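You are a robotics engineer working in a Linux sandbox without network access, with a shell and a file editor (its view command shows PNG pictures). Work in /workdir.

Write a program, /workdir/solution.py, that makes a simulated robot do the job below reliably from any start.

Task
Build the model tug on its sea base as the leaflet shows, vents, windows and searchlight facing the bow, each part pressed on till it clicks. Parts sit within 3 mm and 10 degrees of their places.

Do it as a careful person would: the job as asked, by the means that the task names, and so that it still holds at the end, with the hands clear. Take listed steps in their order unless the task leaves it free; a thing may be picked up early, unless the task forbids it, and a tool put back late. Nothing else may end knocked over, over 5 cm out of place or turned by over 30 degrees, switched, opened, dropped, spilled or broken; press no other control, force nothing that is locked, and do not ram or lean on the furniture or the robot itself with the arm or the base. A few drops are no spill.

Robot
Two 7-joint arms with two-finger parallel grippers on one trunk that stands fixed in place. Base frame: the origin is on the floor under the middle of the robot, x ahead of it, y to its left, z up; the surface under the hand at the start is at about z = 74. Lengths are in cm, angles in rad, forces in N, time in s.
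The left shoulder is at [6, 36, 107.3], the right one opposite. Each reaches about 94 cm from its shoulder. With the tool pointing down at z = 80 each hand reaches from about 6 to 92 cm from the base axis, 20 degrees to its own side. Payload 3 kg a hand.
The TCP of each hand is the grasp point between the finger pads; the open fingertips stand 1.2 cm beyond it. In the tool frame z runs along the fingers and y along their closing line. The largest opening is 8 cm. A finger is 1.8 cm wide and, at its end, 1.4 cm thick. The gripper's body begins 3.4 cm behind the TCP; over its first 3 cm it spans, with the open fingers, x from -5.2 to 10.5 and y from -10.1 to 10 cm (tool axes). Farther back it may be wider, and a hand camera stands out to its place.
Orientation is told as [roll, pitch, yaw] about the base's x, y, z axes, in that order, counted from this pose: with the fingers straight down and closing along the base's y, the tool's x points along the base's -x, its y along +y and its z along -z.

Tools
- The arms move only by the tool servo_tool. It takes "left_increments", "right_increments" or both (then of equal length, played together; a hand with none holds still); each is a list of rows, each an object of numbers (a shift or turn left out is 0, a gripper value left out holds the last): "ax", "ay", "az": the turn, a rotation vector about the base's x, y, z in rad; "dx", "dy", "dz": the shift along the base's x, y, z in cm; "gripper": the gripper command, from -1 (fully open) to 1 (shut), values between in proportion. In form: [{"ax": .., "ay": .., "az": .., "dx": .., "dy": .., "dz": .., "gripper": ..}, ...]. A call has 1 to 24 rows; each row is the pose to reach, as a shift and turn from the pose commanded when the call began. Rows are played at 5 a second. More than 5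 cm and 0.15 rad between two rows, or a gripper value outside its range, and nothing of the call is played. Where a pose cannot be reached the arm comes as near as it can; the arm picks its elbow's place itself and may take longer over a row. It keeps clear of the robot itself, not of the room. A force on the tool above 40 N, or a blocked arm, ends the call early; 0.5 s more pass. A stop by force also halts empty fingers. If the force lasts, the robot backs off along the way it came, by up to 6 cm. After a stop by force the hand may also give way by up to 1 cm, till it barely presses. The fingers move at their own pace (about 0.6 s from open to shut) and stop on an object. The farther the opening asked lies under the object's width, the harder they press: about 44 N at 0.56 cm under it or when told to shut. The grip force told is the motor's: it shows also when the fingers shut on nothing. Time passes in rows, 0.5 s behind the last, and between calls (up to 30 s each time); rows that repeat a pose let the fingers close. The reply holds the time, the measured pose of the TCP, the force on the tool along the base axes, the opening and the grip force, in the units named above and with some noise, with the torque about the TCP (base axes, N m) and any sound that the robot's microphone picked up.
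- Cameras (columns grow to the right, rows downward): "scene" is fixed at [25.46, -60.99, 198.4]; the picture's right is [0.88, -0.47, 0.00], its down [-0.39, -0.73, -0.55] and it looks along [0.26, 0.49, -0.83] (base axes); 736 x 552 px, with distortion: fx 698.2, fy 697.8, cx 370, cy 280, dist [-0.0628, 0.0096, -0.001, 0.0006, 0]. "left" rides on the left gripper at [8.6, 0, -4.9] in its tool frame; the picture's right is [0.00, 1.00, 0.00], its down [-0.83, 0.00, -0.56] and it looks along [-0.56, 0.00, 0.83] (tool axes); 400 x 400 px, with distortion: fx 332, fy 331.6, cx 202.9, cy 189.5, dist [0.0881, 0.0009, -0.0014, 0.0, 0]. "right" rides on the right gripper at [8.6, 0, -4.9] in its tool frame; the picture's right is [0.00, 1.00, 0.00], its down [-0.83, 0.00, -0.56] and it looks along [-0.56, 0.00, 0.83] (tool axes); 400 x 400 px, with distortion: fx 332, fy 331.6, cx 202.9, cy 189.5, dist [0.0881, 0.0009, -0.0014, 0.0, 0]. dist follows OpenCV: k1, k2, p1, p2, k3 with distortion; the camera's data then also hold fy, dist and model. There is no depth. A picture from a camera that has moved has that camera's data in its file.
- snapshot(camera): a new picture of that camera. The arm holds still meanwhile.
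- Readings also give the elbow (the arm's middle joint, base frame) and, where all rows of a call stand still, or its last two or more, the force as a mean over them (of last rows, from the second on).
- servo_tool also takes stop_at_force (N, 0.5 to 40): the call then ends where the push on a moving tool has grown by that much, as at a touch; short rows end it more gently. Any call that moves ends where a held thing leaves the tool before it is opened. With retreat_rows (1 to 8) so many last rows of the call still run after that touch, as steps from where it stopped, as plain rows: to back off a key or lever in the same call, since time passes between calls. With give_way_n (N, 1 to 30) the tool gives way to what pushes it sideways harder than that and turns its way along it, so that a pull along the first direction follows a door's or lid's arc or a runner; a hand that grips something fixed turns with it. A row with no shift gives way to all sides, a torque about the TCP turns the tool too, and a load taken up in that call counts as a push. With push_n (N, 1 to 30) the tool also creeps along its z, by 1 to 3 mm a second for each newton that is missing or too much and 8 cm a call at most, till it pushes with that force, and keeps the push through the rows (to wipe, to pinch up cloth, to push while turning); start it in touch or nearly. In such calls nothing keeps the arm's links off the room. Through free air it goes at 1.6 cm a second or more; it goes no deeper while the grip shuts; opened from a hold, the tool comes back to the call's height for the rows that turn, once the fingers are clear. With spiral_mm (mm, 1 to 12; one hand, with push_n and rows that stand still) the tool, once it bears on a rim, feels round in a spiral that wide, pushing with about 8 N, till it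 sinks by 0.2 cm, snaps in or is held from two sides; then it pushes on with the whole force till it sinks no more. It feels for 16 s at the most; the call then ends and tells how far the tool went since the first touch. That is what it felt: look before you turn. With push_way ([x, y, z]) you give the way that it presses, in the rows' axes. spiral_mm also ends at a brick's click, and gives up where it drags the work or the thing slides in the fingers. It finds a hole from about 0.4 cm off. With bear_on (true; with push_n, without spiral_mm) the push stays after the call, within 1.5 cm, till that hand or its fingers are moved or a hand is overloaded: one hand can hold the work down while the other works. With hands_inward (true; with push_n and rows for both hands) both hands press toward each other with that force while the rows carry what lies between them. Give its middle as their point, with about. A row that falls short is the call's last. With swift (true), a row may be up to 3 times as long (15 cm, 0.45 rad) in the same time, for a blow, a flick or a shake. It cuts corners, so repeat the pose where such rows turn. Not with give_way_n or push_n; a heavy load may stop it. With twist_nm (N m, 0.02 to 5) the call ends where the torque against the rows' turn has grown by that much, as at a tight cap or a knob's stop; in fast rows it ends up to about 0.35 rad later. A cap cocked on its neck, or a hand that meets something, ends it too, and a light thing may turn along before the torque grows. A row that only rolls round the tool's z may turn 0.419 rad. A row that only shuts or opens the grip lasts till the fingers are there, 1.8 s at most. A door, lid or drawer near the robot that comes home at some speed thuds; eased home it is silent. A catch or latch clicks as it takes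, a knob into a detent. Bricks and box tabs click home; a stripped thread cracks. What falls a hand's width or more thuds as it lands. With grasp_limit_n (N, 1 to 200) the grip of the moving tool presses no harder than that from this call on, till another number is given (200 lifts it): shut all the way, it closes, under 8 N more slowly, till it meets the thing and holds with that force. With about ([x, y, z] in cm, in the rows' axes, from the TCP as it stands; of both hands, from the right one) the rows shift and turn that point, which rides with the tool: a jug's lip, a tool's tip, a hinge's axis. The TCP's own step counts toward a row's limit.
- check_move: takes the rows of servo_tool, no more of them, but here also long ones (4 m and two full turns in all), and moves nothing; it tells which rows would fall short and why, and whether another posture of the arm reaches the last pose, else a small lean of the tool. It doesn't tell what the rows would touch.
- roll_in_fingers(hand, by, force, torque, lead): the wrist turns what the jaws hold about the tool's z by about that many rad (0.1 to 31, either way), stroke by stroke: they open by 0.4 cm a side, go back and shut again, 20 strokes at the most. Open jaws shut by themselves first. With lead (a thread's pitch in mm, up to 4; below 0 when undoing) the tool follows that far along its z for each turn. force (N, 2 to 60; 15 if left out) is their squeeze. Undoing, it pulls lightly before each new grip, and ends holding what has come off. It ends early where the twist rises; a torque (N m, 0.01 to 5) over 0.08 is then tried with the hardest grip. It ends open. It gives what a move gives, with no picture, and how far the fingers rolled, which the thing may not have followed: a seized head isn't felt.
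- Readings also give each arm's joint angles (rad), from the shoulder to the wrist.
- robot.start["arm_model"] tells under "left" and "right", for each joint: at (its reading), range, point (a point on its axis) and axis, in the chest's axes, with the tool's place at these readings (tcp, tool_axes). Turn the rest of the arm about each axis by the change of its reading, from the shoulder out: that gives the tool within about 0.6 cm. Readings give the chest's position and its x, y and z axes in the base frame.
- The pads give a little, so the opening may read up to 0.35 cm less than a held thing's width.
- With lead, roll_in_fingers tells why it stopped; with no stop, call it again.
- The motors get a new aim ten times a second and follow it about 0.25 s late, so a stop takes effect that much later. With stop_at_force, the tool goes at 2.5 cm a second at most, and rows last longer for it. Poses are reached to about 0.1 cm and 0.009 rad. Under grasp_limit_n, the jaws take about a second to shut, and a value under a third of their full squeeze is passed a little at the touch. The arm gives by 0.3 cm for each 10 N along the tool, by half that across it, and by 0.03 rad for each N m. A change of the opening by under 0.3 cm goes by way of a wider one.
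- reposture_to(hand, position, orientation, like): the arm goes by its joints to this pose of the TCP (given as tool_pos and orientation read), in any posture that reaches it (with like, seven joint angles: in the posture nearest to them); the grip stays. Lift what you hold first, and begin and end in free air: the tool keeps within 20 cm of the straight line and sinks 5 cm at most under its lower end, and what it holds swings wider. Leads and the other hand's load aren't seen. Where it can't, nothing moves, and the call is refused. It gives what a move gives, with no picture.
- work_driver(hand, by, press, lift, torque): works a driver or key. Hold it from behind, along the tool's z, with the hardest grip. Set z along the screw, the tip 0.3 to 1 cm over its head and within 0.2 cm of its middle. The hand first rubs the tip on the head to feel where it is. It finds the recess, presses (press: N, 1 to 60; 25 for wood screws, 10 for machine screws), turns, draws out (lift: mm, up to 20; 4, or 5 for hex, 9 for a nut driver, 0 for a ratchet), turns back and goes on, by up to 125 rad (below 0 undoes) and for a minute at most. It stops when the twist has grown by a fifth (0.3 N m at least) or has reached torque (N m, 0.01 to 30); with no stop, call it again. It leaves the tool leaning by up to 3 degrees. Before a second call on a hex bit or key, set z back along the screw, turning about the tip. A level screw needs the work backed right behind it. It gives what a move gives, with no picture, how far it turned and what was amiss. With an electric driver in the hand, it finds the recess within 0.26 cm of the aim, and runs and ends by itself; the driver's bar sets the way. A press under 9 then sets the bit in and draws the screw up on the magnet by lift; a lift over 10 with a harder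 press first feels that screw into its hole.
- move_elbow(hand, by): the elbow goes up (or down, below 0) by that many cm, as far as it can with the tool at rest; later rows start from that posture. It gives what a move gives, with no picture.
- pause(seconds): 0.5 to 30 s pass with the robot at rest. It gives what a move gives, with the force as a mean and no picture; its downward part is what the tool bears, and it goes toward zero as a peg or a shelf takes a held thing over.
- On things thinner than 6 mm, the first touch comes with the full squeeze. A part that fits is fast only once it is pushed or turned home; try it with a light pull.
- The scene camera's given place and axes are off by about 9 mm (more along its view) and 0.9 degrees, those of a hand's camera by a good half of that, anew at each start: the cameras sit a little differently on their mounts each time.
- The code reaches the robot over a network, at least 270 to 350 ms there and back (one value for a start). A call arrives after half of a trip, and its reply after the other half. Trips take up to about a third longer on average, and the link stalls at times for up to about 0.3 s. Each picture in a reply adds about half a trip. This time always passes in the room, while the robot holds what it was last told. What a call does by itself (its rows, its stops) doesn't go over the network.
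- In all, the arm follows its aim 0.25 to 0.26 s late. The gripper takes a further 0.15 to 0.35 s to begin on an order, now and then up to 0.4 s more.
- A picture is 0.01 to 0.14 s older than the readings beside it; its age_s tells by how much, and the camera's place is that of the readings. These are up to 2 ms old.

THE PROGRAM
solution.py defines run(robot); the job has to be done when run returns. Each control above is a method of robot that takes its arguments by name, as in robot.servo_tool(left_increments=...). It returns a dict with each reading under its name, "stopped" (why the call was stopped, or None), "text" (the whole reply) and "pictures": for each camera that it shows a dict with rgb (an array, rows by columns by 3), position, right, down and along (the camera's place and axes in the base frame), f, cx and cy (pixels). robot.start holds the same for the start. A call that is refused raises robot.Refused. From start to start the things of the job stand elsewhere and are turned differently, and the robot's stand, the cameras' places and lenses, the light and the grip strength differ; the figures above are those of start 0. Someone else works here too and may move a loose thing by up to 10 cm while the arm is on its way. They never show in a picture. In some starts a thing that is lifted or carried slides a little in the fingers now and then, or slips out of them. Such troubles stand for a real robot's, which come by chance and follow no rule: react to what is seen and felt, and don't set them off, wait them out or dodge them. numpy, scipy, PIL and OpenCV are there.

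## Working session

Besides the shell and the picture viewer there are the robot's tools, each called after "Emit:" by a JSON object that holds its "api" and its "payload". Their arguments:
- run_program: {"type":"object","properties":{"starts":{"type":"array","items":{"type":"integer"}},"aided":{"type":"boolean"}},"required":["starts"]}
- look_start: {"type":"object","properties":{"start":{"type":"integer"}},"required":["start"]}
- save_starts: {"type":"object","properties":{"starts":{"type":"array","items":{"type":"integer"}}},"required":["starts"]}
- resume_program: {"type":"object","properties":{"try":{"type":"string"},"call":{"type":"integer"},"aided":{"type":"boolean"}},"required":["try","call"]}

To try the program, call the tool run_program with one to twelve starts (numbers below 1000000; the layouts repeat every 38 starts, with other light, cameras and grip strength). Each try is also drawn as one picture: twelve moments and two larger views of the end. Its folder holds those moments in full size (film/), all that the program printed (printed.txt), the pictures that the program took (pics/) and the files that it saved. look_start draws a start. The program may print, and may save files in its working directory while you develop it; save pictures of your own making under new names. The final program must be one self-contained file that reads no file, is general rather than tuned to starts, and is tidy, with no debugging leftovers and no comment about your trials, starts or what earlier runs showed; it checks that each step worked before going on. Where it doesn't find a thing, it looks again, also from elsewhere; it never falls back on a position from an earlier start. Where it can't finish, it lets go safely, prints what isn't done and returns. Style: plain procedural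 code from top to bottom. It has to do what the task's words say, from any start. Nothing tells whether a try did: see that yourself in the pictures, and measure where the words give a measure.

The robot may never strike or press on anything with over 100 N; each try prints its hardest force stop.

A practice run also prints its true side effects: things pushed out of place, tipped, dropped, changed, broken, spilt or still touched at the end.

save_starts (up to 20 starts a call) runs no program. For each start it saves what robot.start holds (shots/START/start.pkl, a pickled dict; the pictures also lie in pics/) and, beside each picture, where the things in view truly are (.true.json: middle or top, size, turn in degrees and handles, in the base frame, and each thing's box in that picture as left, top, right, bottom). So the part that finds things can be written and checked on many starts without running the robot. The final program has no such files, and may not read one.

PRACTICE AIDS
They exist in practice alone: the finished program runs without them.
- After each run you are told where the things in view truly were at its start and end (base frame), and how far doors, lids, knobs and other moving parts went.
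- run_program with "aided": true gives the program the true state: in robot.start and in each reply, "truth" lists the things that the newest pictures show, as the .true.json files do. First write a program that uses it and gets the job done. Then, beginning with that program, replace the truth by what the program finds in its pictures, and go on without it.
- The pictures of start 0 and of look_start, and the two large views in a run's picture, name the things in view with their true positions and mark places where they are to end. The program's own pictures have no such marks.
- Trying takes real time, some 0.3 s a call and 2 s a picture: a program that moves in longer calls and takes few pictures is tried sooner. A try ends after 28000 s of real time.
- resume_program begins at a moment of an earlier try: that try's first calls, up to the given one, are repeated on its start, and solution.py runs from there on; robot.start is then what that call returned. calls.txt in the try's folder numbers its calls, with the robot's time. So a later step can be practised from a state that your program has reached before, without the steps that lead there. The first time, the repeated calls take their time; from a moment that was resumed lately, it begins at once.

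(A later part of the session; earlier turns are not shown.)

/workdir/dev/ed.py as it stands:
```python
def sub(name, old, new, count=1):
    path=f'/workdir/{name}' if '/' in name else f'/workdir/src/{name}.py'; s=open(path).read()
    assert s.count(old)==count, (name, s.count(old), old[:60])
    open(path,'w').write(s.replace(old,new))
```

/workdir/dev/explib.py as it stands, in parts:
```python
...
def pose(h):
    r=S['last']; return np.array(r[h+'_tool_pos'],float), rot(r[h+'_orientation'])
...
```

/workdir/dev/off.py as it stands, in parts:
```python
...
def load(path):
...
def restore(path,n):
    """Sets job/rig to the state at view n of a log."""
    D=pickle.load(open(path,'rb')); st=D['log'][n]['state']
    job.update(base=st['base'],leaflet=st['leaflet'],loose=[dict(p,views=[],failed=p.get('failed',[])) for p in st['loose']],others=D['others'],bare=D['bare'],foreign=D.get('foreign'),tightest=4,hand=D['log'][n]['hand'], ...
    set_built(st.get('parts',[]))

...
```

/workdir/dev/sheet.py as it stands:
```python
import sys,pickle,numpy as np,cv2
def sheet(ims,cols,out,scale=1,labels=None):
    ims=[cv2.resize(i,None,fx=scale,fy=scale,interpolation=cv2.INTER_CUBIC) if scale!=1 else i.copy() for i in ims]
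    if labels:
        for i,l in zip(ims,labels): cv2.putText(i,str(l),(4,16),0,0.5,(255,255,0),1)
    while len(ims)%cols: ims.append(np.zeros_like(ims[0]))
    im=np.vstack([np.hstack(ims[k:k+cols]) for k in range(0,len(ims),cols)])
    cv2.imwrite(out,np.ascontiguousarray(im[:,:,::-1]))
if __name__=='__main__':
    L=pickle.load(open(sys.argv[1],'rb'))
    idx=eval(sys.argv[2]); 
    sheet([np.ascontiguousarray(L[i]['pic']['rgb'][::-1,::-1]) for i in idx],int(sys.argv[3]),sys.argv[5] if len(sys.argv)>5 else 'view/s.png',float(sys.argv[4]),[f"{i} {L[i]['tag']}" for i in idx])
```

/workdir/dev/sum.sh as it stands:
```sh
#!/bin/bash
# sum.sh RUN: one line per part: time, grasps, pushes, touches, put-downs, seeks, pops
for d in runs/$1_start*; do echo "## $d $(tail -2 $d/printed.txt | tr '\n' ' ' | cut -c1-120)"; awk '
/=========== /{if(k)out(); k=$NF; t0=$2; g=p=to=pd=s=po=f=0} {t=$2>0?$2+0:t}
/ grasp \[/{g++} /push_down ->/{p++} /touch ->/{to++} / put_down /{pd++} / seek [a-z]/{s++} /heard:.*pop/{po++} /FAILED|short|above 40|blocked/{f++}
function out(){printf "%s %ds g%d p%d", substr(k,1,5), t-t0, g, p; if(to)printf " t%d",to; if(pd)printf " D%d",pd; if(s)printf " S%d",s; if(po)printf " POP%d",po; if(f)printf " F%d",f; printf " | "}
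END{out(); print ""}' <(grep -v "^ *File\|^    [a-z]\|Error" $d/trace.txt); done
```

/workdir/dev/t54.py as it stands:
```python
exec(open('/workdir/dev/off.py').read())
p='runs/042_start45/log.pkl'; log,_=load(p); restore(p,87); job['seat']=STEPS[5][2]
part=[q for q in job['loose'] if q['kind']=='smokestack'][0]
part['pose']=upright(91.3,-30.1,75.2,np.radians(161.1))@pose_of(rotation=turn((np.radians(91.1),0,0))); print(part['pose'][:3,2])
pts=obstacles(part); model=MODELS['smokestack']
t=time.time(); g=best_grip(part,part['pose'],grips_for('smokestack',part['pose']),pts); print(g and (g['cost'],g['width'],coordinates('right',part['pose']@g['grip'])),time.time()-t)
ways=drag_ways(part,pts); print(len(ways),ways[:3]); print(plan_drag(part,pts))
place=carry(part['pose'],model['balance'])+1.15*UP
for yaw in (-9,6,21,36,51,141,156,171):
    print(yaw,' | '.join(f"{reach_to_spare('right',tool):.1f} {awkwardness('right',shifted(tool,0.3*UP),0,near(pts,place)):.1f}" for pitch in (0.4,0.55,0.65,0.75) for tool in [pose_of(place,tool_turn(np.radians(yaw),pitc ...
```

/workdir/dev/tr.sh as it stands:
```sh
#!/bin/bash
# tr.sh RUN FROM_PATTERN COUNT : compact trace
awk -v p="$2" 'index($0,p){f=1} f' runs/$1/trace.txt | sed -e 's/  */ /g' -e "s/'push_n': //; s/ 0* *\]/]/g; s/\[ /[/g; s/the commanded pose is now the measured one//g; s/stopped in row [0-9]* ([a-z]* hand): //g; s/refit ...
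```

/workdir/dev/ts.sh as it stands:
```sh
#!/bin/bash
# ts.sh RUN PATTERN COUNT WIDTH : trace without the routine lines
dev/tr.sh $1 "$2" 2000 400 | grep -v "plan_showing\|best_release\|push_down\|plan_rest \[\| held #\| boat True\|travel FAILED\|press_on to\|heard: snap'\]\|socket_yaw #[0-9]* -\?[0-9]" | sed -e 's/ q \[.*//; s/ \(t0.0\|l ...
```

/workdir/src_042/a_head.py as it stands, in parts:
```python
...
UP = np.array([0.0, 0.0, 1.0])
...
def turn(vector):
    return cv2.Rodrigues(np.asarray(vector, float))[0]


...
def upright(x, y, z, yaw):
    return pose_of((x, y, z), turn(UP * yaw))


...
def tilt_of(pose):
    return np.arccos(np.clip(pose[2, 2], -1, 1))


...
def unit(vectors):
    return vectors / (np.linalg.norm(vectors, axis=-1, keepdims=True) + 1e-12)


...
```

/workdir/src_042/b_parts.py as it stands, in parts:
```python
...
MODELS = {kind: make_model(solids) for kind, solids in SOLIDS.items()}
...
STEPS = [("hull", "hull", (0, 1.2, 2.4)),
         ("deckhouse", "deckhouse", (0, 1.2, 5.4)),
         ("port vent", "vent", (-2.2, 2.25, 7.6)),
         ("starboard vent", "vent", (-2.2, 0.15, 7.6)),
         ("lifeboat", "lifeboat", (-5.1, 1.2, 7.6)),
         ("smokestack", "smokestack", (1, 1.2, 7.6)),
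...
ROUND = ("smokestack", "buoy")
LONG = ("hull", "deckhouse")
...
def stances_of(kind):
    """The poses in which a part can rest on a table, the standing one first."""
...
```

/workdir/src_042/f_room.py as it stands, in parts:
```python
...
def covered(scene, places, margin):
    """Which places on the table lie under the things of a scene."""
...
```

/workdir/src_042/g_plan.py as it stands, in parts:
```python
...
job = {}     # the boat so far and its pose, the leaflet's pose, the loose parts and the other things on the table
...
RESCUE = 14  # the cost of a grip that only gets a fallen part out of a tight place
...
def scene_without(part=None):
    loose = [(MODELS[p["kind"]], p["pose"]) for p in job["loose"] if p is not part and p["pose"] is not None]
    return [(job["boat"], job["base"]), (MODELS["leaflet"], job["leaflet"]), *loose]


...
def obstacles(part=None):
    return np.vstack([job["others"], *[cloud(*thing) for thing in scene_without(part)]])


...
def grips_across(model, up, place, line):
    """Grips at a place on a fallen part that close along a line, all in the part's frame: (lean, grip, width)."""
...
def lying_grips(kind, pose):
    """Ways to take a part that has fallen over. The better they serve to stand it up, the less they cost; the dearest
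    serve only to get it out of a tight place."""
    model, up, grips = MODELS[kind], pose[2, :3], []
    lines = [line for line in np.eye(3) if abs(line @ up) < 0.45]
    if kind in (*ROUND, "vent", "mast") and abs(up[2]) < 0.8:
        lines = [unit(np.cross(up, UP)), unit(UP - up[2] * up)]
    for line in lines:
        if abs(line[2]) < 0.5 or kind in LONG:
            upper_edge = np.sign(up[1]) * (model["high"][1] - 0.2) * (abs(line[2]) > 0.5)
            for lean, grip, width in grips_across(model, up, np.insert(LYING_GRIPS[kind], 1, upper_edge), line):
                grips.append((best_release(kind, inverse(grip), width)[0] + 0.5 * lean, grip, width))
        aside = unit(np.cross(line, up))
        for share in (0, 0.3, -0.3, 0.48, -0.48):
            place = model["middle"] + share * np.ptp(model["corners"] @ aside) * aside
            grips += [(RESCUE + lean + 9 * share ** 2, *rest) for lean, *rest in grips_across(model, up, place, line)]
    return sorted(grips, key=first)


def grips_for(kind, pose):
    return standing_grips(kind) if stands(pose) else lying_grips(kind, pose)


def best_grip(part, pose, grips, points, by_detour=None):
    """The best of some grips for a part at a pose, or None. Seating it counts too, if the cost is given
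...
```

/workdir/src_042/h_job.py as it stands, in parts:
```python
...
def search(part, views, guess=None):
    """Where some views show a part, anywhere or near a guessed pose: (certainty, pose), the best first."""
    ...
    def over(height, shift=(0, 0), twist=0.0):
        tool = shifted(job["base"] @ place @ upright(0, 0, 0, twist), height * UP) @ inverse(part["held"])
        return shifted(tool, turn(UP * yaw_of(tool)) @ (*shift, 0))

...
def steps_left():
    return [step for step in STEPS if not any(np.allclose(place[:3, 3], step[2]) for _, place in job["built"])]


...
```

```bash
cd /workdir && cat > dev/t55.py <<'E'
exec(open('/workdir/dev/off.py').read())
p=sys.argv[1]; kind=sys.argv[2]; log,_=load(p)
n=next(k for k,v in enumerate(log) if v['state']['built']==[s[1] for s in STEPS].index(kind)); restore(p,n); job['seat']=steps_left()[0][2]
part=[q for q in job['loose'] if q['kind']==kind][0]; part['failed']=[]
model=MODELS[kind]; st=stances_of(kind); print([round(np.degrees(tilt_of(s))) for s in st]); stance=next(s for s in st if 0.8<tilt_of(s)<2.4)
pts=obstacles(part); tree=cKDTree(pts[:,:2]); grips=grips_for(kind,stance); t=time.time()
for x in range(104,60,-4):
    row=''
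    for y in range(52,-53,-4):
        if tree.query((x,y))[0]<3.3 or covered(scene_without()[:2],np.array([[x,y]]),0)[0]: row+='  #'; continue
        c=0
        for yaw in range(0,180,20):
            part['pose']=upright(x,y,74,np.radians(yaw+180*(yaw%40>0)))@stance
            c+=best_grip(part,part['pose'],grips,pts) is not None
        row+=f'{c:3d}'
    print(f'{x:4d}',row)
print(time.time()-t)
E
export OPENBLAS_NUM_THREADS=1; (python3 dev/t55.py runs/042_start45/log.pkl smokestack > /tmp/a.txt &  python3 dev/t55.py runs/042_start46/log.pkl buoy > /tmp/b.txt; wait); cat /tmp/a.txt /tmp/b.txt
```

```text
[0, 91, 180]
 104   #  #  #  #  #  #  #  #  #  #  #  #  #  #  #  #  #  #  #  #  #  #  #  #  #  #  #
 100   #  #  0  #  0  #  #  #  #  #  #  #  #  #  #  #  #  #  #  0  0  0  0  0  0  0  #
  96   #  #  0  1  1  0  #  #  #  #  #  #  #  #  #  #  #  #  #  0  0  0  0  0  0  0  #
  92   #  #  2  4  4  2  #  #  #  #  #  #  #  #  #  #  #  #  #  0  3  6  7  5  2  0  #
  88   #  #  5  6  9  7  #  #  #  #  #  #  #  #  #  #  #  #  #  5  8  9  8  6  1  0  #
  84   #  #  8  9  9  9  #  #  #  #  #  #  #  #  #  #  #  #  #  9  9  9  7  3  0  0  #
  80   #  #  9  9  9  9  9  9  9  #  #  8  9  9  9  9  9  9  9  9  9  8  #  #  #  #  #
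  76   #  #  9  9  9  9  9  9  9  9  9  9  9  9  9  9  9  9  9  9  9  9  #  #  #  #  #
  72   #  #  9  9  9  9  9  9  9  9  9  9  9  9  9  9  9  9  9  #  #  9  #  #  #  #  #
  68   #  #  9  9  9  9  9  9  9  9  9  9  #  #  #  #  9  9  #  #  #  9  #  #  #  #  #
  64   #  #  9  9  9  9  9  9  9  9  9  9  #  #  #  #  #  9  9  9  9  9  #  #  #  #  #
51.41151714324951
[0, 106, 180]
 104   #  #  0  #  0  0  0  #  #  #  #  #  #  #  #  #  #  #  #  0  0  0  0  0  0  0  #
 100   #  #  0  #  0  0  0  #  #  #  #  #  #  #  #  #  #  #  #  0  0  0  0  0  0  0  #
  96   #  #  0  0  1  0  0  #  #  #  #  #  #  #  #  #  #  #  #  0  0  0  0  0  0  0  #
  92   #  #  3  5  7  5  1  #  #  #  #  #  #  #  #  #  #  #  #  2  1  4  0  0  0  0  #
  88   #  #  4  7  9  9  9  #  #  #  #  #  #  #  #  #  #  #  #  9  9  6  0  #  #  #  #
  84   #  #  7  9  9  9  9  9  9  9  9  8  5  1  2  5  7  9  9  9  9  7  #  #  #  #  #
  80   #  #  9  9  9  9  9  9  9  9  9  9  8  8  9  9  9  9  9  9  9  9  #  #  #  #  #
  76   #  #  9  9  9  9  9  9  #  #  #  #  #  #  #  #  9  9  9  9  9  9  #  #  #  #  #
  72   #  #  9  9  9  9  9  #  #  #  #  #  #  #  #  #  #  9  9  9  9  9  #  #  #  #  #
  68   #  #  9  9  9  9  9  #  #  #  #  #  #  #  #  #  #  9  9  9  9  9  #  #  #  #  #
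  64   #  #  9  9  9  9  9  #  #  #  #  #  #  #  #  #  #  9  9  9  9  9  #  #  #  #  #
57.50209379196167
```

```bash
cd /workdir && cat > dev/rolls.py <<'E'
import re,glob,numpy as np
for f in sorted(glob.glob('runs/0[2-9][0-9]_start*/trace.txt')):
    L=open(f).read().split('\n'); k=None
    for i,l in enumerate(L):
        if '===========' in l: k=l.split()[-1]
        if k not in ('smokestack','buoy'): continue
        pos=None
        if '> servo' in l and 'held thing left' in l and 'DEV' not in ''.join(L[i:i+3]):
            pos=eval(re.search(r'\} (\[[^\]]*\])',l).group(1)); tag='nat'
        elif 'DEV SLIP' in l:
            m=re.search(r'\[([^\]]*)\]',l); pos=[float(x) for x in m.group(1).split()]; tag='dev'
        if pos is None: continue
        end=next((m for m in L[i:] if 'seek ->' in m),'')
        m=re.search(r'\[([^\]]*)\]',end); e=[float(x) for x in m.group(1).split()] if m else None
        print(f[5:16].strip('/'),k[:5],tag,np.round(pos),e and np.round(e[:2]),e and round(np.hypot(e[0]-pos[0],e[1]-pos[1])), re.search(r' t([0-9.]+)',end) and re.search(r' t([0-9.]+)',end).group(1))
E
python3 dev/rolls.py; dev/ts.sh 042_start45 "== smok" 10 200
```

```text
035_start3 buoy nat [ 50.  14. 104.] None None None
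037_start1 buoy dev [64. 26. 96.] [66. 25.] 3 106.2
037_start11 smoke dev [ 60. -28. 102.] None None None
037_start15 smoke dev [ 60. -20. 102.] [ 56. -12.] 9 91.1
037_start16 buoy nat [ 48. -12. 102.] None None None
037_start19 smoke dev [ 60. -12. 102.] [ 60. -36.] 24 91.1
037_start19 smoke nat [ 60. -12. 102.] [60. -4.] 8 91.1
037_start19 smoke nat [ 56.   6. 102.] [56. -4.] 10 91.1
037_start2 smoke dev [ 62. -14. 102.] [ 62. -15.] 1 0.0
037_start2 buoy dev [ 58. -11.  80.] None None None
038_start0 smoke dev [ 62. -11.  92.] [84. -5.] 23 91.1
038_start11 smoke dev [65.  1. 94.] None None None
038_start12 buoy dev [60. 19. 78.] [60. 19.] 0 0.0
038_start16 smoke dev [64.  6. 88.] [57. 34.] 28 0.0
038_start16 buoy dev [59.  6. 93.] [61. 22.] 16 90.1
038_start16 buoy nat [ 50. -14.  78.] None None None
038_start17 smoke dev [ 62. -11.  92.] [ 62. -12.] 2 91.1
038_start17 buoy dev [66. 11. 94.] None None None
038_start18 smoke dev [66. 19. 86.] [66. 18.] 1 91.1
038_start2 smoke dev [65. -4. 93.] [ 80. -15.] 19 91.1
038_start2 smoke nat [ 47. -24.  85.] [ 53. -25.] 6 91.1
038_start2 buoy dev [59.  6. 94.] [ 54. -12.] 19 106.2
038_start8 smoke nat [ 71. -18.  90.] [ 71. -19.] 1 91.1
038_start8 smoke nat [ 71. -24.  79.] [ 71. -19.] 5 91.1
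038_start8 smoke nat [ 63. -17.  83.] [ 63. -12.] 5 91.1
039_start44 buoy nat [76. 19. 87.] [75.  8.] 12 89.8
042_start45 smoke nat [ 62. -13.  91.] [ 91. -30.] 34 91.1
540 fit_part =========== smokestack
540 grasp [45.7 -22.5 74.] y-137.6 right cost 1.6 w2.2 [45.7 -22.5 79.1] y-48
560 recheck True #66 share 0.8 cert 0.5 [45.7 -22.5 74.] y-137.6 | err [0.1 -0.0 0.0] y28.4 tilt 0
576 > servo r {} [61.8, -12.6, 91.4] F [0.6, -1.0, -1.2] w 0.0 the held thing left the tool;  ['heard: thud', 'the held thing left the tool; ']
576 move short right [66. -9.9 91.6] y0 l[72. 0.] at [61.8 -12.6 91.4] y-10 l[57. 0.]
580 seek smokestack
593 search smokestack 0.0[49. -2. 82.]t0
668 search smokestack 0.4[91. -30. 75.]t91 0.4[91. -30. 75.]t91 0.3[91. -30. 75.]t91
691 search smokestack 0.5[91. -30. 75.]t91 0.5[91. -30. 75.]t91 0.5[91. -30. 75.]t91
691 seek [91.3 -30.1 75.2] y161.1 t91.1 | err [0.0 0.0 -0.0] y-12.9 tilt 91
```

```bash
cd /workdir && grep -h "plan_showing" runs/039_*/trace.txt runs/040_*/trace.txt runs/042_*/trace.txt | sed 's/.*plan_showing -> //; s/\/.*//' | tr -s ' ' | tr '\n' ';'; echo; grep -n "def aimed_at" -A12 src/*.py
```

```text
[65.9 -4.96 87.52] y0 l[72. 0.] ;[66.7 -3.48 86.53] y0 l[-72. 0.] ;[59.87 -9.73 87.75] y0 l[72. 0.] ;[60.45 11.49 89.44] y-0 l[-72. 0.] ;[65.92 -9.88 90.62] y0 l[72. 0.] ;[60.41 16.44 86.65] y0 l[-72. 0.] ;[65.81 0.13 87.59] y0 l[72. 0.] ;[65.88 6.28 93.51] y0 l[-72. 0.] ;[59.92 14.83 87.57] y0 l[-72. 0.] ;[60.48 16.51 84.44] y-0 l[-72. 0.] ;[ 65.92 -14.73 85.63] y-0 l[72. 0.] ;[ 58.95 -11.24 84.47] y0 l[72. 0.] ;[66.1 -0.01 87.67] y0 l[72. 0.] ;[66.51 -3.43 89.47] y0 l[-72. 0.] ;[ 65.86 -14.76 85.54] y0 l[72. 0.] ;[ 66.62 -18.68 84.48] y0 l[-72. 0.] ;[65.99 -4.8 87.75] y0 l[72. 0.] ;[66.57 -8.51 89.44] y0 l[-72. 0.] ;[65.83 10.15 85.6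 ] y0 l[72. 0.] ;[66.42 1.5 84.54] y0 l[-72. 0.] ;[66.42 11.59 89.07] y0 l[-89. 0.] ;[66.42 6.56 86.31] y-0 l[-80. 0.] ;[66.56 1.5 84.54] y0 l[-72. 0.] ;[66.09 5.15 90.6 ] y0 l[72. 0.] ;[60.62 21.44 89.51] y0 l[-72. 0.] ;[66.02 -4.87 90.6 ] y0 l[72. 0.] ;[65.92 0.17 90.54] y0 l[72. 0.] ;[65.92 0.03 85.52] y0 l[72. 0.] ;[65.84 0.24 87.64] y0 l[72. 0.] ;[ 59.97 -14.8 87.64] y0 l[72. 0.] ;[65.89 0.18 87.51] y0 l[72. 0.] ;[65.1 5.28 87.63] y0 l[72. 0.] ;[66.46 11.44 93.45] y0 l[-72. 0.] ;[65.91 -4.84 90.57] y0 l[72. 0.] ;[60.6 21.43 86.56] y0 l[-72. 0.] ;[66.03 -4.99 87.51] y0 l[72. 0.] ;[66.58 -8.52 89.46] y-0 l[-72. 0.] ;[ 59.93 -14.81 87.67] y0 l[72. 0.] ;[60.48 11.48 84.56] y0 l[-72. 0.] ;[65.99 0.22 85.55] y0 l[72. 0.] ;[66.62 6.43 93.43] y0 l[-72. 0.] ;[66. -9.9 87.6] y0 l[72. 0.] ;[66. 9.85 93.08] y0 l[89. 0.] ;[66. 9.92 89.85] y0 l[80. 0.] ;[ 59.83 -14.79 87.77] y0 l[72. 0.] ;[60.43 11.43 86.51] y-0 l[-72. 0.] ;[65.82 0.14 90.63] y0 l[72. 0.] ;[60.77 16.45 89.43] y0 l[-72. 0.] ;[66.06 -9.91 87.52] y0 l[72. 0.] ;[66.77 1.34 84.52] y-0 l[-72. 0.] ;[66.02 5.15 87.56] y0 l[72. 0.] ;[66.52 6.52 93.45] y-0 l[-72. 0.] ;[66.03 0.2 87.55] y0 l[72. 0.] ;[65.88 6.29 93.38] y0 l[-72. 0.] ;
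src/d_see.py:51:def aimed_at(hand, target, distance, yaw, pitch=0.0):
src/d_see.py-52-    """The tool pose that puts a point in the middle of the hand's picture; pitch makes the view steeper."""
src/d_see.py-53-    pose = tool_at((0, 0, 0), yaw, turn(UP * yaw) @ (0, pitch, 0))
src/d_see.py-54-    return shifted(pose, target - carry(pose @ rig["mount"][hand], (0, 0, distance)))
```

```bash
cd /workdir && python3 - <<'E'
exec(open('/workdir/dev/ed.py').read())
sub('g_plan','''    """Ways to take a part that has fallen over. The better they serve to stand it up, the less they cost; the dearest
    serve only to get it out of a tight place."""
    model, up, grips = MODELS[kind], pose[2, :3], []
    lines = [line for line in np.eye(3) if abs(line @ up) < 0.45]
    if kind in (*ROUND, "vent", "mast") and abs(up[2]) < 0.8:
        lines = [unit(np.cross(up, UP)), unit(UP - up[2] * up)]
    for line in lines:
        if abs(line[2]) < 0.5 or kind in LONG:
''','''    """Ways to take a part that has fallen over. The better they serve to stand it up, the less they cost; the dearest
    serve only to get it out of a tight place, or to turn it by shutting on it askew."""
    model, up, grips = MODELS[kind], pose[2, :3], []
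    lines = [(line, False) for line in np.eye(3) if abs(line @ up) < 0.45]
    if kind in (*ROUND, "vent", "mast") and abs(up[2]) < 0.8:
        across = unit(np.cross(up, UP))
        lines = [(turn(np.radians(angle) * up) @ across, angle % 90 > 0) for angle in (0, 90, 40, -40)]
    for line, askew in lines:
        if (abs(line[2]) < 0.5 and not askew) or kind in LONG:
''')
sub('g_plan','''            grips += [(RESCUE + lean + 9 * share ** 2, *rest) for lean, *rest in grips_across(model, up, place, line)]
''','''            grips += [(RESCUE + 3 * askew + lean + 9 * share ** 2, grip, width)
                      for lean, grip, width in grips_across(model, up, place, line)]
''')
E
awk 'length>120' src/*.py; sed -i 's/for x in range(104,60,-4)/for x in range(96,78,-2)/' dev/t55.py
export OPENBLAS_NUM_THREADS=1; (python3 dev/t55.py runs/042_start45/log.pkl smokestack > /tmp/a.txt &  python3 dev/t55.py runs/042_start46/log.pkl buoy > /tmp/b.txt; wait); cat /tmp/a.txt /tmp/b.txt; python3 dev/t54.py | head -4
```

```text
[0, 91, 180]
  96   #  #  0  3  3  1  #  #  #  #  #  #  #  #  #  #  #  #  #  0  0  1  1  0  0  0  #
  94   #  #  2  6  6  2  #  #  #  #  #  #  #  #  #  #  #  #  #  0  3  7  6  5  2  0  #
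  92   #  #  4  8  8  4  #  #  #  #  #  #  #  #  #  #  #  #  #  0  6  9  9  9  4  1  #
  90   #  #  6  9  9  8  #  #  #  #  #  #  #  #  #  #  #  #  #  4  8  9  9  9  4  1  #
  88   #  #  8  9  9  9  #  #  #  #  #  #  #  #  #  #  #  #  #  8  9  9  9  9  1  0  #
  86   #  #  9  9  9  9  #  #  #  #  #  #  #  #  #  #  #  #  #  9  9  9  9  8  0  0  #
  84   #  #  9  9  9  9  #  #  #  #  #  #  #  #  #  #  #  #  #  9  9  9  9  4  1  0  #
  82   #  #  9  9  9  9  9  #  #  #  #  #  #  #  #  #  #  #  #  9  9  9  #  #  #  #  #
  80   #  #  9  9  9  9  9  9  9  #  #  9  9  9  9  9  9  9  9  9  9  9  #  #  #  #  #
88.90992164611816
[0, 106, 180]
  96   #  #  0  1  3  0  0  #  #  #  #  #  #  #  #  #  #  #  #  0  0  0  0  0  0  0  #
  94   #  #  2  7  6  3  0  #  #  #  #  #  #  #  #  #  #  #  #  1  0  3  0  0  0  0  #
  92   #  #  5  9  9  9  3  #  #  #  #  #  #  #  #  #  #  #  #  4  4  6  0  0  0  0  #
  90   #  #  7  9  9  9  9  #  #  #  #  #  #  #  #  #  #  #  #  6  8  8  0  0  #  #  #
  88   #  #  8  9  9  9  9  #  #  #  #  #  #  #  #  #  #  #  #  9  9  8  1  #  #  #  #
  86   #  #  9  9  9  9  9  #  #  #  #  #  #  #  #  #  #  #  #  9  9  9  #  #  #  #  #
  84   #  #  9  9  9  9  9  9  9  9  9  9  8  1  5  9  9  9  9  9  9  9  #  #  #  #  #
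  82   #  #  9  9  9  9  9  9  9  9  9  9  9  9  9  9  9  9  9  9  9  9  #  #  #  #  #
  80   #  #  9  9  9  9  9  9  9  9  9  9  9  9  9  9  9  9  9  9  9  9  #  #  #  #  #
105.3510856628418
[ 0.324  0.946 -0.019]
(np.float64(29.69508777004645), np.float64(2.3725831052124704), array([ 90.288, -30.008,  75.632,   0.543,   0.216,  -0.359,  -0.   ])) 0.7363314628601074
21 [array([-7.,  0.,  0.]), array([-6.062, -3.5  ,  0.   ]), array([-2.   , -3.464,  0.   ])]
None
```

```bash
cd /workdir && dev/sum.sh 042 | cut -c1-330; cat dev/ts.sh; grep -v "refit_held\|> snap\|search ->" runs/042_start9/trace.txt | cut -c1-190 | sed -n 18,110p
```

```text
## runs/042_start0 heard 11 snap 0 pop 
hull 63s g1 p1 | deckh 182s g2 p1 S1 | vent 48s g1 p1 | vent 40s g1 p1 | lifeb 38s g1 p1 | smoke 78s g1 p1 | wheel 47s g1 p1 | roof 62s g1 p1 t1 | mast 47s g1 p1 | winch 35s g1 p1 | buoy 140s g2 p2 D1 | 
## runs/042_start2 heard 12 snap 1 pop 
hull 56s g1 p1 | deckh 244s g3 p2 D1 S2 | vent 35s g1 p1 | vent 86s g3 p2 D1 | lifeb 77s g2 p2 D1 | smoke 65s g1 p1 | wheel 93s g2 p2 D1 | roof 70s g1 p2 t2 POP1 | mast 44s g1 p1 | winch 98s g2 p2 D1 | buoy 66s g1 p1 | 
## runs/042_start4 heard 11 snap 0 pop 
hull 153s g2 p1 S1 | deckh 381s g4 p3 D2 S4 | vent 48s g1 p1 | vent 36s g1 p1 | lifeb 46s g1 p2 | smoke 68s g1 p1 | wheel 41s g1 p1 | roof 59s g1 p1 t1 | mast 50s g2 p1 | winch 69s g1 p3 t1 | buoy 77s g1 p1 | 
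## runs/042_start41 heard 11 snap 0 pop 
hull 40s g1 p1 | deckh 57s g1 p1 | vent 62s g1 p3 | vent 51s g1 p2 | lifeb 128s g3 p1 S1 | smoke 72s g1 p1 | wheel 105s g1 p7 t1 | roof 53s g1 p1 t1 | mast 60s g1 p3 | winch 40s g1 p1 | buoy 72s g1 p1 | 
## runs/042_start43 heard 11 snap 0 pop 
hull 134s g2 p1 S1 F1 | deckh 44s g1 p1 | vent 45s g1 p1 | vent 350s g5 p2 D2 S4 F2 | lifeb 41s g1 p1 | smoke 89s g1 p1 | wheel 54s g1 p2 | roof 51s g1 p1 t1 | mast 44s g1 p1 | winch 36s g1 p1 | buoy 82s g1 p1 | 
## runs/042_start45 Not done: smokestack, wheelhouse, roof, mast, winch, buoy heard 5 snap 0 pop 
hull 55s g1 p1 | deckh 56s g1 p1 | vent 60s g1 p3 | vent 139s g1 p1 S1 | lifeb 61s g1 p3 | smoke 439s g1 p0 S2 F2 | 
## runs/042_start46 heard 12 snap 1 pop 
hull 50s g1 p1 | deckh 75s g1 p3 t1 | vent 88s g1 p5 | vent 35s g1 p1 | lifeb 44s g1 p1 | smoke 76s g1 p1 | wheel 181s g2 p3 t2 S1 POP1 F2 | roof 53s g1 p1 t1 | mast 52s g1 p1 | winch 196s g3 p2 D1 S1 F2 | buoy 67s g1 p1 | 
## runs/042_start48 heard 11 snap 0 pop 
hull 51s g1 p1 | deckh 39s g1 p1 | vent 46s g1 p1 | vent 70s g2 p2 D1 | lifeb 41s g1 p1 | smoke 73s g1 p1 | wheel 47s g1 p1 | roof 94s g2 p2 t1 D1 | mast 101s g2 p1 S1 F2 | winch 47s g1 p1 | buoy 68s g1 p1 | 
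## runs/042_start6 heard 12 snap 1 pop 
hull 190s g2 p1 S1 | deckh 472s g5 p2 D3 S5 | vent 89s g1 p5 | vent 88s g2 p2 D1 | lifeb 35s g1 p1 | smoke 77s g1 p1 | wheel 125s g2 p3 t2 S1 POP1 | roof 65s g1 p1 t1 | mast 47s g1 p1 | winch 41s g1 p1 | buoy 76s g1 p1 | 
## runs/042_start61 heard 12 snap 1 pop 
hull 62s g1 p1 | deckh 39s g1 p1 | vent 34s g1 p1 | vent 45s g1 p1 | lifeb 52s g1 p2 | smoke 65s g1 p1 | wheel 51s g1 p1 | roof 54s g1 p1 t1 POP1 F1 | mast 50s g1 p1 | winch 38s g1 p1 | buoy 149s g2 p2 D1 | 
## runs/042_start62 heard 11 snap 0 pop 
hull 80s g1 p2 F1 | deckh 66s g1 p1 | vent 48s g1 p1 | vent 61s g1 p3 | lifeb 42s g1 p1 | smoke 71s g1 p1 | wheel 52s g1 p1 | roof 56s g1 p1 t1 | mast 48s g1 p1 | winch 209s g3 p2 D1 S2 F2 | buoy 140s g2 p2 D1 | 
## runs/042_start9 CRASH heard 2 snap 0 pop 
hull 177s g2 p1 S1 | deckh 245s g3 p1 D1 S2 | vent 911s g13 p9 D10 S11 F30 | 
#!/bin/bash
# ts.sh RUN PATTERN COUNT WIDTH : trace without the routine lines
dev/tr.sh $1 "$2" 2000 400 | grep -v "plan_showing\|best_release\|push_down\|plan_rest \[\| held #\| boat True\|travel FAILED\|press_on to\|heard: snap'\]\|socket_yaw #[0-9]* -\?[0-9]" | sed -e 's/ q \[.*//; s/ \(t0.0\|l\[-\?0\. -\?0\.\]\)//g; s/\([0-9]\.[0-9]\)[0-9]/\1/g; s/^[0-9]* //; s/the force on the tool //g' | cut -c1-${4:-130} | head -${3:-30}
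131   344   push_down -> 10 z78.85 [62.96  9.14] F[-0.7, 2.2, 8.7] open -1
131   344  press_on -> True
133   349 fit_part -> True
133   349 fit_part =========== deckhouse
136   353  refit_boat -> True #[45] share 0.73 [61.81  9.16 74.  ] y-90.8 t0.0 | err [-0.03 -0.03  0.05] y-0.8 tilt 0
136   353  grasp [64.32 39.48 74.  ] y-110.4 t0.0 left cost 0.1 w3.55 [64.32 39.48 75.6 ] y-110 l[-0.  0.]
139   359   recheck -> True #46 share 0.61 cert 0.85 [64.36 39.5  74.  ] y-110.4 t0.0 | err [0.06 0.   0.04] y-0.4 tilt 0
149   379  DEV SLIP deckhouse (-8.6, 0)
151   383  seek deckhouse
178   462  seek -> [48.87  9.68 77.1 ] y-90.9 t177.2 | err [-0.09 -0.07  0.06] y1.1 tilt 177
178   462  grasp [48.87  9.68 77.1 ] y-90.9 t177.2 left cost 14.5 w3.58 [48.83  9.63 76.01] y-91 l[0. 2.]
181   474   recheck -> True #57 share 0.62 cert 0.56 [48.96  9.85 77.1 ] y-91.6 t177.2 | err [-0.    0.11  0.06] y0.4 tilt 177
185   484  put_down deckhouse
185   484   best_release -> cost 17.4 lean 55 fall 4.9 lands 134
185   484   plan_rest -> [62.8 38.  74. ] y60.0 t0.0
192   507  seek deckhouse
207   544  seek -> [69.33 34.62 74.  ] y54.9 t0.0 | err [0.03 0.02 0.03] y-0.1 tilt 0
210   555  refit_boat -> True #[64] share 0.73 [61.78  9.15 74.  ] y-90.7 t0.0 | err [-0.06 -0.04  0.05] y-0.7 tilt 0
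210   555  grasp [69.33 34.62 74.  ] y54.9 t0.0 left cost 0.3 w3.55 [69.33 34.62 75.6 ] y55 l[0. 0.]
213   563   recheck -> True #65 share 0.62 cert 0.86 [69.34 34.64 74.  ] y54.8 t0.0 | err [0.04 0.04 0.04] y-0.2 tilt 0
218   574  press_on to [62.98  9.17 81.  ] y-91 l[ 0. -0.]
223   584   line_up -> True share 0.82
225   590      > servo l {'push_n': 6} [62.93, 9.22, 81.01] F [0.0, -0.6, 3.6] w 3.59  ['heard: snap']
225   590   push_down -> 6 z81.01 [62.93  9.22] F[0.0, -0.6, 3.6] open -1
225   590  press_on -> True
227   594 fit_part -> True
227   594 fit_part =========== vent
227   594  grasp [47.57  7.98 74.  ] y93.4 t0.0 left cost 2.1 w1.20 [47.57  7.98 76.05] y18 l[ 0. -0.]
231   603   recheck -> False #69 share 0.07 cert 0.86 None 
234   612  grasp -> False w7.98
234   612  seek vent
248   642  seek -> [46.77  5.04 74.68] y-63.5 t90.0 | err [ 0.06  0.02 -0.02] y-78.5 tilt 90
248   642  grasp [46.77  5.04 74.68] y-63.5 t90.0 left cost 13.3 w1.43 [44.01  4.1  75.66] y19 l[-8. 23.]
251   651   recheck -> True #76 share 0.6 cert 0.88 [46.79  5.04 74.68] y-63.4 t90.0 | err [ 0.07  0.02 -0.02] y-78.4 tilt 90
255   660  put_down vent
255   660   best_release -> cost 9.7 lean 25 fall 0.0 lands 90
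255   660   plan_rest -> [ 48.4 -19.6  74. ] y30.0 t0.0
261   677   push_down -> 2 z75.65 [ 47.84 -19.91] F[-1.1, 1.1, 2.9] open 0
263   681  seek vent
279   720  seek -> [ 50.25 -18.63  74.68] y-52.5 t90.0 | err [-0.02 -0.08 -0.02] y-85.5 tilt 90
279   720  grasp [ 50.25 -18.63  74.68] y-52.5 t90.0 left cost 3.7 w1.43 [ 47.32 -20.31  75.7 ] y-150 l[ 19. -33.]
283   735    move -> short left [ 45.17 -21.54 112.12] y-150 l[ 19. -33.] at [ 45.08 -18.83 112.13] y-146 l[ 18. -32.] q [ 0.47  0.53  0.87  1.46 -1.01  1.57 -1.12]
283   735   travel -> FAILED left [ 45.17 -21.54  78.86] y-150 l[ 19. -33.] at [ 45.08 -18.83 112.13] y-146 l[ 18. -32.]
285   742  grasp -> False w7.99
285   742  grasp [ 50.25 -18.63  74.68] y-52.5 t90.0 right cost 4.2 w1.43 [ 47.32 -20.31  75.7 ] y210 l[ 19. -33.]
289   755   recheck -> True #83 share 0.54 cert 0.85 [ 50.24 -18.6   74.68] y-53.4 t90.0 | err [-0.03 -0.03 -0.02] y-86.4 tilt 90
293   765  put_down vent
293   765   best_release -> cost 2.9 lean 45 fall 2.2 lands 0
293   765   plan_rest -> [ 58. -22.  74.] y60.0 t0.0
300   783  seek vent
314   815  seek -> [ 56.9  -21.44  74.68] y-9.3 t90.0 | err [-0.06 -0.17 -0.02] y-173.3 tilt 90
314   815  grasp [ 56.9  -21.44  74.68] y-9.3 t90.0 right cost 7.5 w1.43 [ 55.94 -24.58  75.66] y73 l[23. -7.]
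317   823   recheck -> True #90 share 0.71 cert 0.67 [ 56.91 -21.43  74.68] y-9.2 t90.0 | err [-0.05 -0.17 -0.02] y-173.2 tilt 90
321   832  put_down vent
321   832   best_release -> cost 5.7 lean 50 fall 0.0 lands 0
321   832   plan_rest -> [ 48.4 -19.6  74. ] y180.0 t0.0
327   850   push_down -> 2 z77.70 [ 47.95 -19.69] F[-0.8, 0.4, 2.9] open 0
329   854  seek vent
344   890  seek -> [ 47.78 -19.88  74.  ] y-99.5 t0.0 | err [-0.02 -0.08  0.02] y1.5 tilt 0
344   890  grasp [ 47.78 -19.88  74.  ] y-99.5 t0.0 right cost 1.5 w1.20 [ 47.78 -19.88  76.05] y170 l[ -5. -32.]
347   901   recheck -> True #97 share 0.67 cert 0.77 [ 47.78 -19.85  74.  ] y-98.9 t0.0 | err [-0.02 -0.05  0.02] y2.1 tilt 0
352   912  press_on to [64.02 11.16 83.78] y179 l[ -0. -32.]
354   917    move -> short right [64.02 11.16 87.78] y179 l[ -0. -32.] at [62.68  8.85 87.57] y179 l[ -1. -32.] q [ 2.86 -1.66 -1.56  1.75 -2.21  1.55 -1.66]
354   917   travel -> FAILED right [64.02 11.16 85.78] y179 l[ -0. -32.] at [62.68  8.85 87.57] y179 l[ -1. -32.]
354   917  press_on -> False
354   917  press_on to [64.02 11.16 83.78] y179 l[ -0. -32.]
356   920    move -> short right [64.02 11.16 89.57] y179 l[ -0. -32.] at [62.81  8.75 89.72] y178 l[ -1. -32.] q [ 2.85 -1.58 -1.57  1.75 -2.14  1.52 -1.64]
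356   920   travel -> FAILED right [64.02 11.16 85.78] y179 l[ -0. -32.] at [62.81  8.75 89.72] y178 l[ -1. -32.]
356   920  press_on -> False
356   920  put_down vent
356   920   best_release -> cost 0.3 lean 32 fall 0.0 lands 0
356   920   plan_rest -> [ 58. -22.  74.] y-120.0 t0.0
362   938   push_down -> 2 z76.18 [ 57.82 -22.03] F[-0.7, -0.1, 0.8] open 0
364   942  seek vent
379   977  seek -> [ 57.85 -22.18  74.  ] y-121.9 t0.0 | err [-0.05 -0.08  0.02] y0.1 tilt 0
379   977  grasp [ 57.85 -22.18  74.  ] y-121.9 t0.0 right cost 1.5 w1.20 [ 57.85 -22.18  76.05] y148 l[-17. -27.]
382   987   recheck -> True #106 share 0.67 cert 0.74 [ 57.85 -22.16  74.  ] y-120.5 t0.0 | err [-0.05 -0.06  0.02] y1.5 tilt 0
387   998  press_on to [64.12 11.16 83.55] y179 l[ -0. -32.]
389  1003    move -> short right [64.12 11.16 87.55] y179 l[ -0. -32.] at [61.72  9.03 87.6 ] y178 l[ -1. -32.] q [ 2.86 -1.62 -1.58  1.76 -2.18  1.54 -1.61]
389  1003   travel -> FAILED right [64.12 11.16 85.55] y179 l[ -0. -32.] at [61.72  9.03 87.6 ] y178 l[ -1. -32.]
389  1003  press_on -> False
389  1003  press_on to [64.12 11.16 83.55] y179 l[ -0. -32.]
390  1004    move -> short right [64.12 11.16 87.6 ] y179 l[ -0. -32.] at [61.75  8.98 87.61] y178 l[ -1. -32.] q [ 2.86 -1.64 -1.57  1.77 -2.19  1.55 -1.61]
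390  1004   travel -> FAILED right [64.12 11.16 85.55] y179 l[ -0. -32.] at [61.75  8.98 87.61] y178 l[ -1. -32.]
390  1004  press_on -> False
390  1004  put_down vent
390  1004   best_release -> cost 0.3 lean 32 fall 0.0 lands 0
390  1004   plan_rest -> [ 58. -22.  74.] y-120.0 t0.0
396  1021   push_down -> 2 z75.95 [ 57.91 -22.05] F[-0.6, 0.6, 2.6] open 0
398  1025  seek vent
413  1062  seek -> [ 57.82 -22.16  74.  ] y-122.3 t0.0 | err [-0.08 -0.06  0.02] y-0.3 tilt 0
413  1062  grasp [ 57.82 -22.16  74.  ] y-122.3 t0.0 right cost 1.5 w1.20 [ 57.82 -22.16  76.05] y148 l[-17. -27.]
416  1072   recheck -> True #115 share 0.68 cert 0.7 [ 57.82 -22.14  74.  ] y-120.8 t0.0 | err [-0.08 -0.04  0.02] y1.2 tilt 0
```

View /workdir/runs/042_start9/film.png

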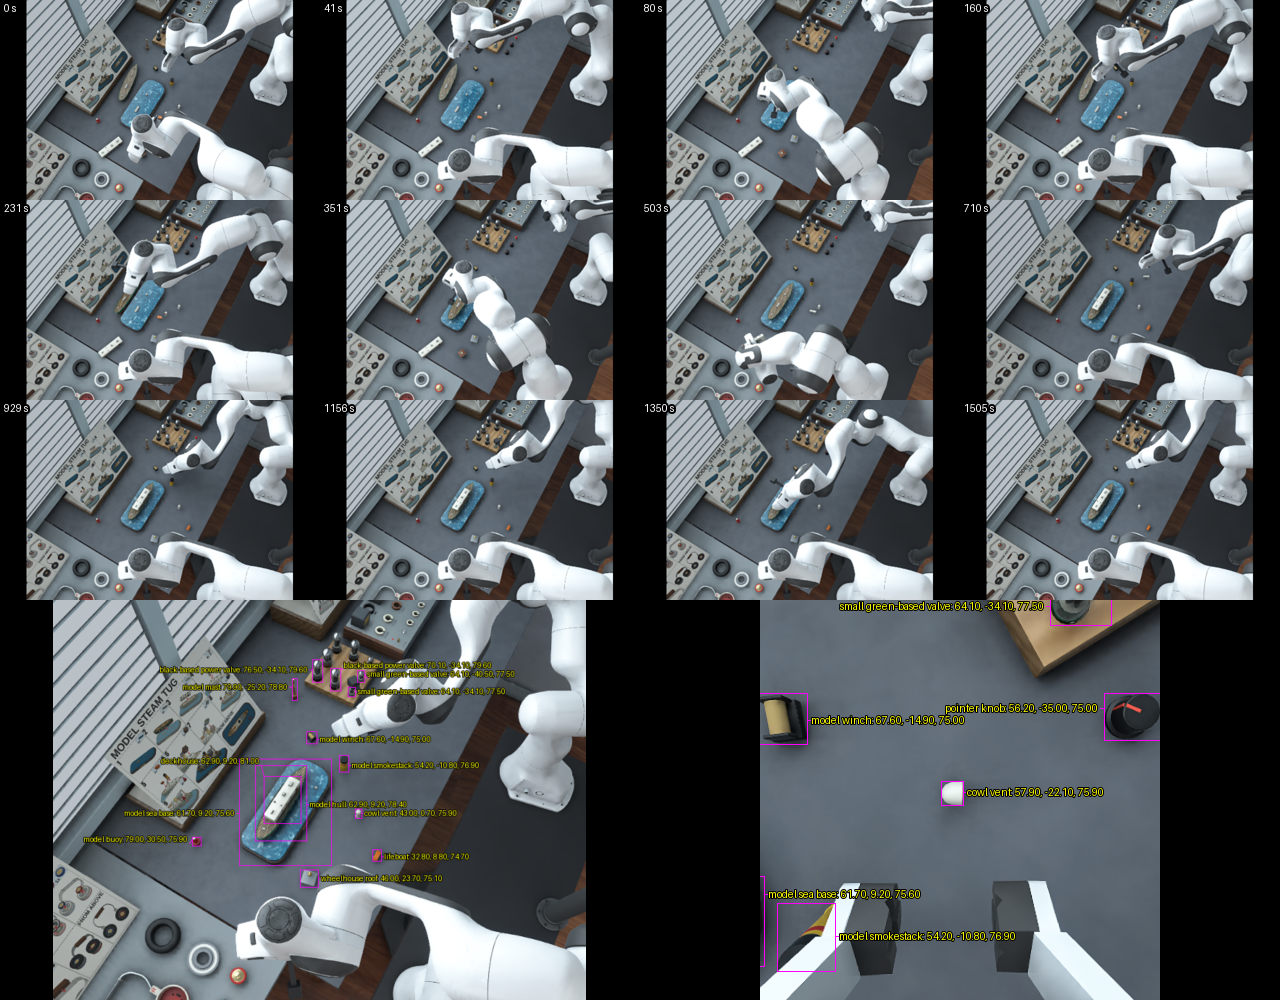

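```bash
cd /workdir && cat > dev/t56.py <<'E'
import pickle,glob,numpy as np
np.set_printoptions(precision=1,suppress=True,linewidth=170)
Q=[]
for p in sorted(glob.glob('runs/039_*/log.pkl')+glob.glob('runs/04[02]_*/log.pkl')):
    D=pickle.load(open(p,'rb')); q=np.array([v['q'] for v in D['log']]); s=np.array([1 if v['hand']=='left' else -1 for v in D['log']])
    q[:,[0,2,4]]*=s[:,None]; Q.append(q)
    bad=[(k,v['hand'][0],v['tag'][:8],round(q[k,0],1),round(q[k,2],1),round(q[k,4],1)) for k,v in enumerate(D['log']) if max(abs(q[k,0]),abs(q[k,2]))>1.7]
    print(p[5:16],len(q),len(bad),' '.join(f"{b[0]}{b[1]}:{b[3]}/{b[4]}" for b in bad[:9]))
Q=np.vstack(Q); print(np.percentile(Q,[0,0.5,5,50,95,99.5,100],axis=0)); print(np.array(D['start']['arm_model']['left']['range']).T)
E
python3 dev/t56.py; grep -h "short" runs/039_*/trace.txt runs/04[02]_*/trace.txt | wc -l; sed -n 25,75p src/f_room.py
```

```text
039_start20 73 0 
039_start22 73 0 
039_start26 70 2 54l:-1.5/2.3 55l:-1.6/2.5
039_start27 70 4 66l:-2.2/2.5 67l:-2.5/2.8 68r:-2.3/2.0 69l:-1.4/2.2
039_start39 70 8 25r:1.4/-2.0 26r:1.7/-2.2 27r:2.0/-2.4 28r:1.8/-2.2 29r:2.2/-2.5 30r:2.3/-2.5 31r:2.0/-2.6 68r:-2.0/2.0
039_start42 74 0 
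039_start47 70 7 44l:-1.7/2.3 45l:-1.7/2.4 46l:-2.1/2.5 54r:-2.6/2.2 55r:-2.6/2.2 56r:-2.9/1.7 68r:-2.8/2.0
040_start0/ 132 66 66l:-2.0/2.2 67l:-1.6/1.9 68l:-1.5/1.9 69l:-2.0/2.0 70l:-2.0/2.2 71l:-1.9/2.3 72l:-2.3/2.4 73l:-1.8/2.1 74l:-1.7/2.1
040_start1/ 50 0 
040_start10 54 0 
040_start11 104 15 80r:-2.2/2.0 81r:-2.5/2.3 89r:-2.1/1.8 90r:-2.3/2.1 91r:-2.5/2.3 92r:-2.7/2.0 93r:-2.5/2.1 94r:-2.2/2.2 95r:-2.3/1.7
040_start13 78 30 48r:-2.7/2.2 49r:-2.7/2.2 50r:-2.7/2.2 51r:-2.4/1.7 52r:-2.6/2.1 53r:-2.3/2.1 54r:-2.6/2.0 55r:-2.1/1.7 56r:-2.1/1.7
040_start19 59 0 
040_start2/ 96 24 66l:-2.1/2.2 67l:-1.9/2.3 68l:-2.4/2.3 69l:-2.0/2.1 70l:-1.8/2.0 71l:-1.8/2.1 72l:-2.2/2.0 73l:-2.0/2.2 74l:-2.0/2.3
040_start3/ 120 20 58l:-2.0/2.2 59l:-2.2/2.1 60l:-2.0/2.0 61l:-2.5/2.1 62l:-2.5/2.1 83r:1.9/-2.1 84r:2.1/-2.0 85r:2.0/-1.9 86r:1.8/-2.2
040_start4/ 125 0 
040_start5/ 51 0 
040_start6/ 126 0 
040_start9/ 124 29 95l:-1.8/1.8 96l:-1.7/1.9 97l:-2.4/2.0 98l:-2.4/2.2 99l:-2.2/2.3 100l:-2.2/2.1 101l:-1.9/1.8 102l:-1.8/1.9 103l:-2.4/2.0
042_start0/ 82 0 
042_start2/ 99 29 52r:-2.7/2.0 53r:-2.2/2.1 54r:-2.4/2.3 55r:-2.8/2.1 57r:-2.6/2.1 58r:-2.6/2.2 59r:-2.9/1.7 60r:-2.5/2.4 61r:-2.6/2.5
042_start4/ 112 2 85r:-2.3/2.4 86r:-2.6/2.7
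042_start41 75 0 
042_start43 108 1 106r:-2.6/1.9
042_start45 142 23 44l:-2.0/2.2 45l:-2.2/2.1 46l:-2.0/2.0 47l:-2.5/2.2 48l:-2.5/2.1 74l:-2.0/2.2 75l:-2.3/2.1 76l:-2.1/2.0 77l:-2.5/2.2
042_start46 92 0 
042_start48 81 0 
042_start6/ 128 0 
042_start61 70 0 
042_start62 90 1 85r:-2.6/2.0
042_start9/ 160 58 83r:-1.8/2.0 84r:-1.8/1.3 87r:-2.2/1.9 88r:-1.9/1.8 89r:-1.8/1.7 90r:-1.9/2.0 94r:-2.0/1.6 95r:-1.8/1.5 96r:-1.7/1.6
[[-2.9 -1.5 -2.6  0.7 -2.2 -0.3 -3.4]
 [-2.7 -1.4 -2.2  0.8 -1.7  0.1 -3.1]
 [-2.2 -0.8 -0.7  1.2 -0.7  0.4 -2.5]
 [-0.1  0.4  0.2  2.  -0.   0.9 -0.5]
 [ 0.8  1.1  2.1  2.7  1.   1.2  1.4]
 [ 1.9  1.3  2.5  2.9  2.1  1.5  2. ]
 [ 2.3  1.4  2.8  3.   2.6  1.7  2.1]]
[[-2.9 -1.7 -2.9  0.1 -2.9 -0.6 -3.6]
 [ 2.9  1.7  2.9  3.   2.9  3.1  2.1]]
89
    like = grey & (np.abs(tones[..., 1:]).max(2) < 0.09) & (np.abs(tones[..., 0] - 0.1) < 0.9)
    _, patches, stats, _ = cv2.connectedComponentsWithStats(cv2.erode(like.astype(np.uint8), np.ones((3, 3))))
    large = stats[:, cv2.CC_STAT_AREA] > (8 * view["lens"][0, 0] / (camera_of(view)[2, 3] - TABLE_Z)) ** 2
    view["bare"] = large[patches] & (patches > 0)
    return view


CELL = 0.3
TABLE_FRONT = 40  # nearer than this the robot's own shade and body get into the pictures
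GRID = np.moveaxis(np.mgrid[34:104:CELL, -58:58:CELL], 0, -1)


def sample(view, key, points):
    """A view's map at the pixels of some points, and which of them the view shows."""
    pixels = project(view, points)
    shown = inside(view, pixels, 1)
    columns, rows = np.moveaxis(np.where(shown[..., None], pixels + 0.5, 0).astype(int), -1, 0)
    return view[key][rows, columns], shown & ~view["hidden"][rows, columns]


def at_height(places, z):
    return np.concatenate([places, np.full((*places.shape[:-1], 1), z)], -1)


def guess_base(views, closing=1.5):
    """The sea base's rough pose, bow either way, from where the views see blue at the sea's height.
    Gaps in the blue are closed up to the given width."""
    blue, seen = np.zeros((2, *GRID.shape[:2]))
    for view in views:
        tones, shown = sample(view, "tones", at_height(GRID, TABLE_Z + 2.4))
        blue, seen = blue + (shown & (tones[..., 1] < -0.1)), seen + shown
    sea = cv2.blur((blue > 0.5 * np.maximum(seen, 2)).astype(np.float32), (5, 5)) > 0.5
    sea = cv2.morphologyEx(sea.astype(np.uint8), cv2.MORPH_CLOSE, np.ones((int(closing / CELL),) * 2))
    count, patches, stats, _ = cv2.connectedComponentsWithStats(sea)
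    if count < 2 or stats[1:, cv2.CC_STAT_AREA].max() * CELL ** 2 < 200:
        return None
    places = GRID[patches == 1 + stats[1:, cv2.CC_STAT_AREA].argmax()]
    way = np.linalg.eigh(np.cov(places.T))[1][:, 1]
    return upright(*places.mean(0), TABLE_Z, np.arctan2(way[1], way[0]))


def carve(views, points):
    """Which points no view looks through to the bare table, and how many views show each."""
    free, seen = np.zeros(points.shape[:-1], bool), np.zeros(points.shape[:-1], int)
    for view in views:
        bare, shown = sample(view, "bare", points)
        free, seen = free | (bare & shown), seen + shown
    return ~free & (seen > 0), seen


def covered(scene, places, margin):
```

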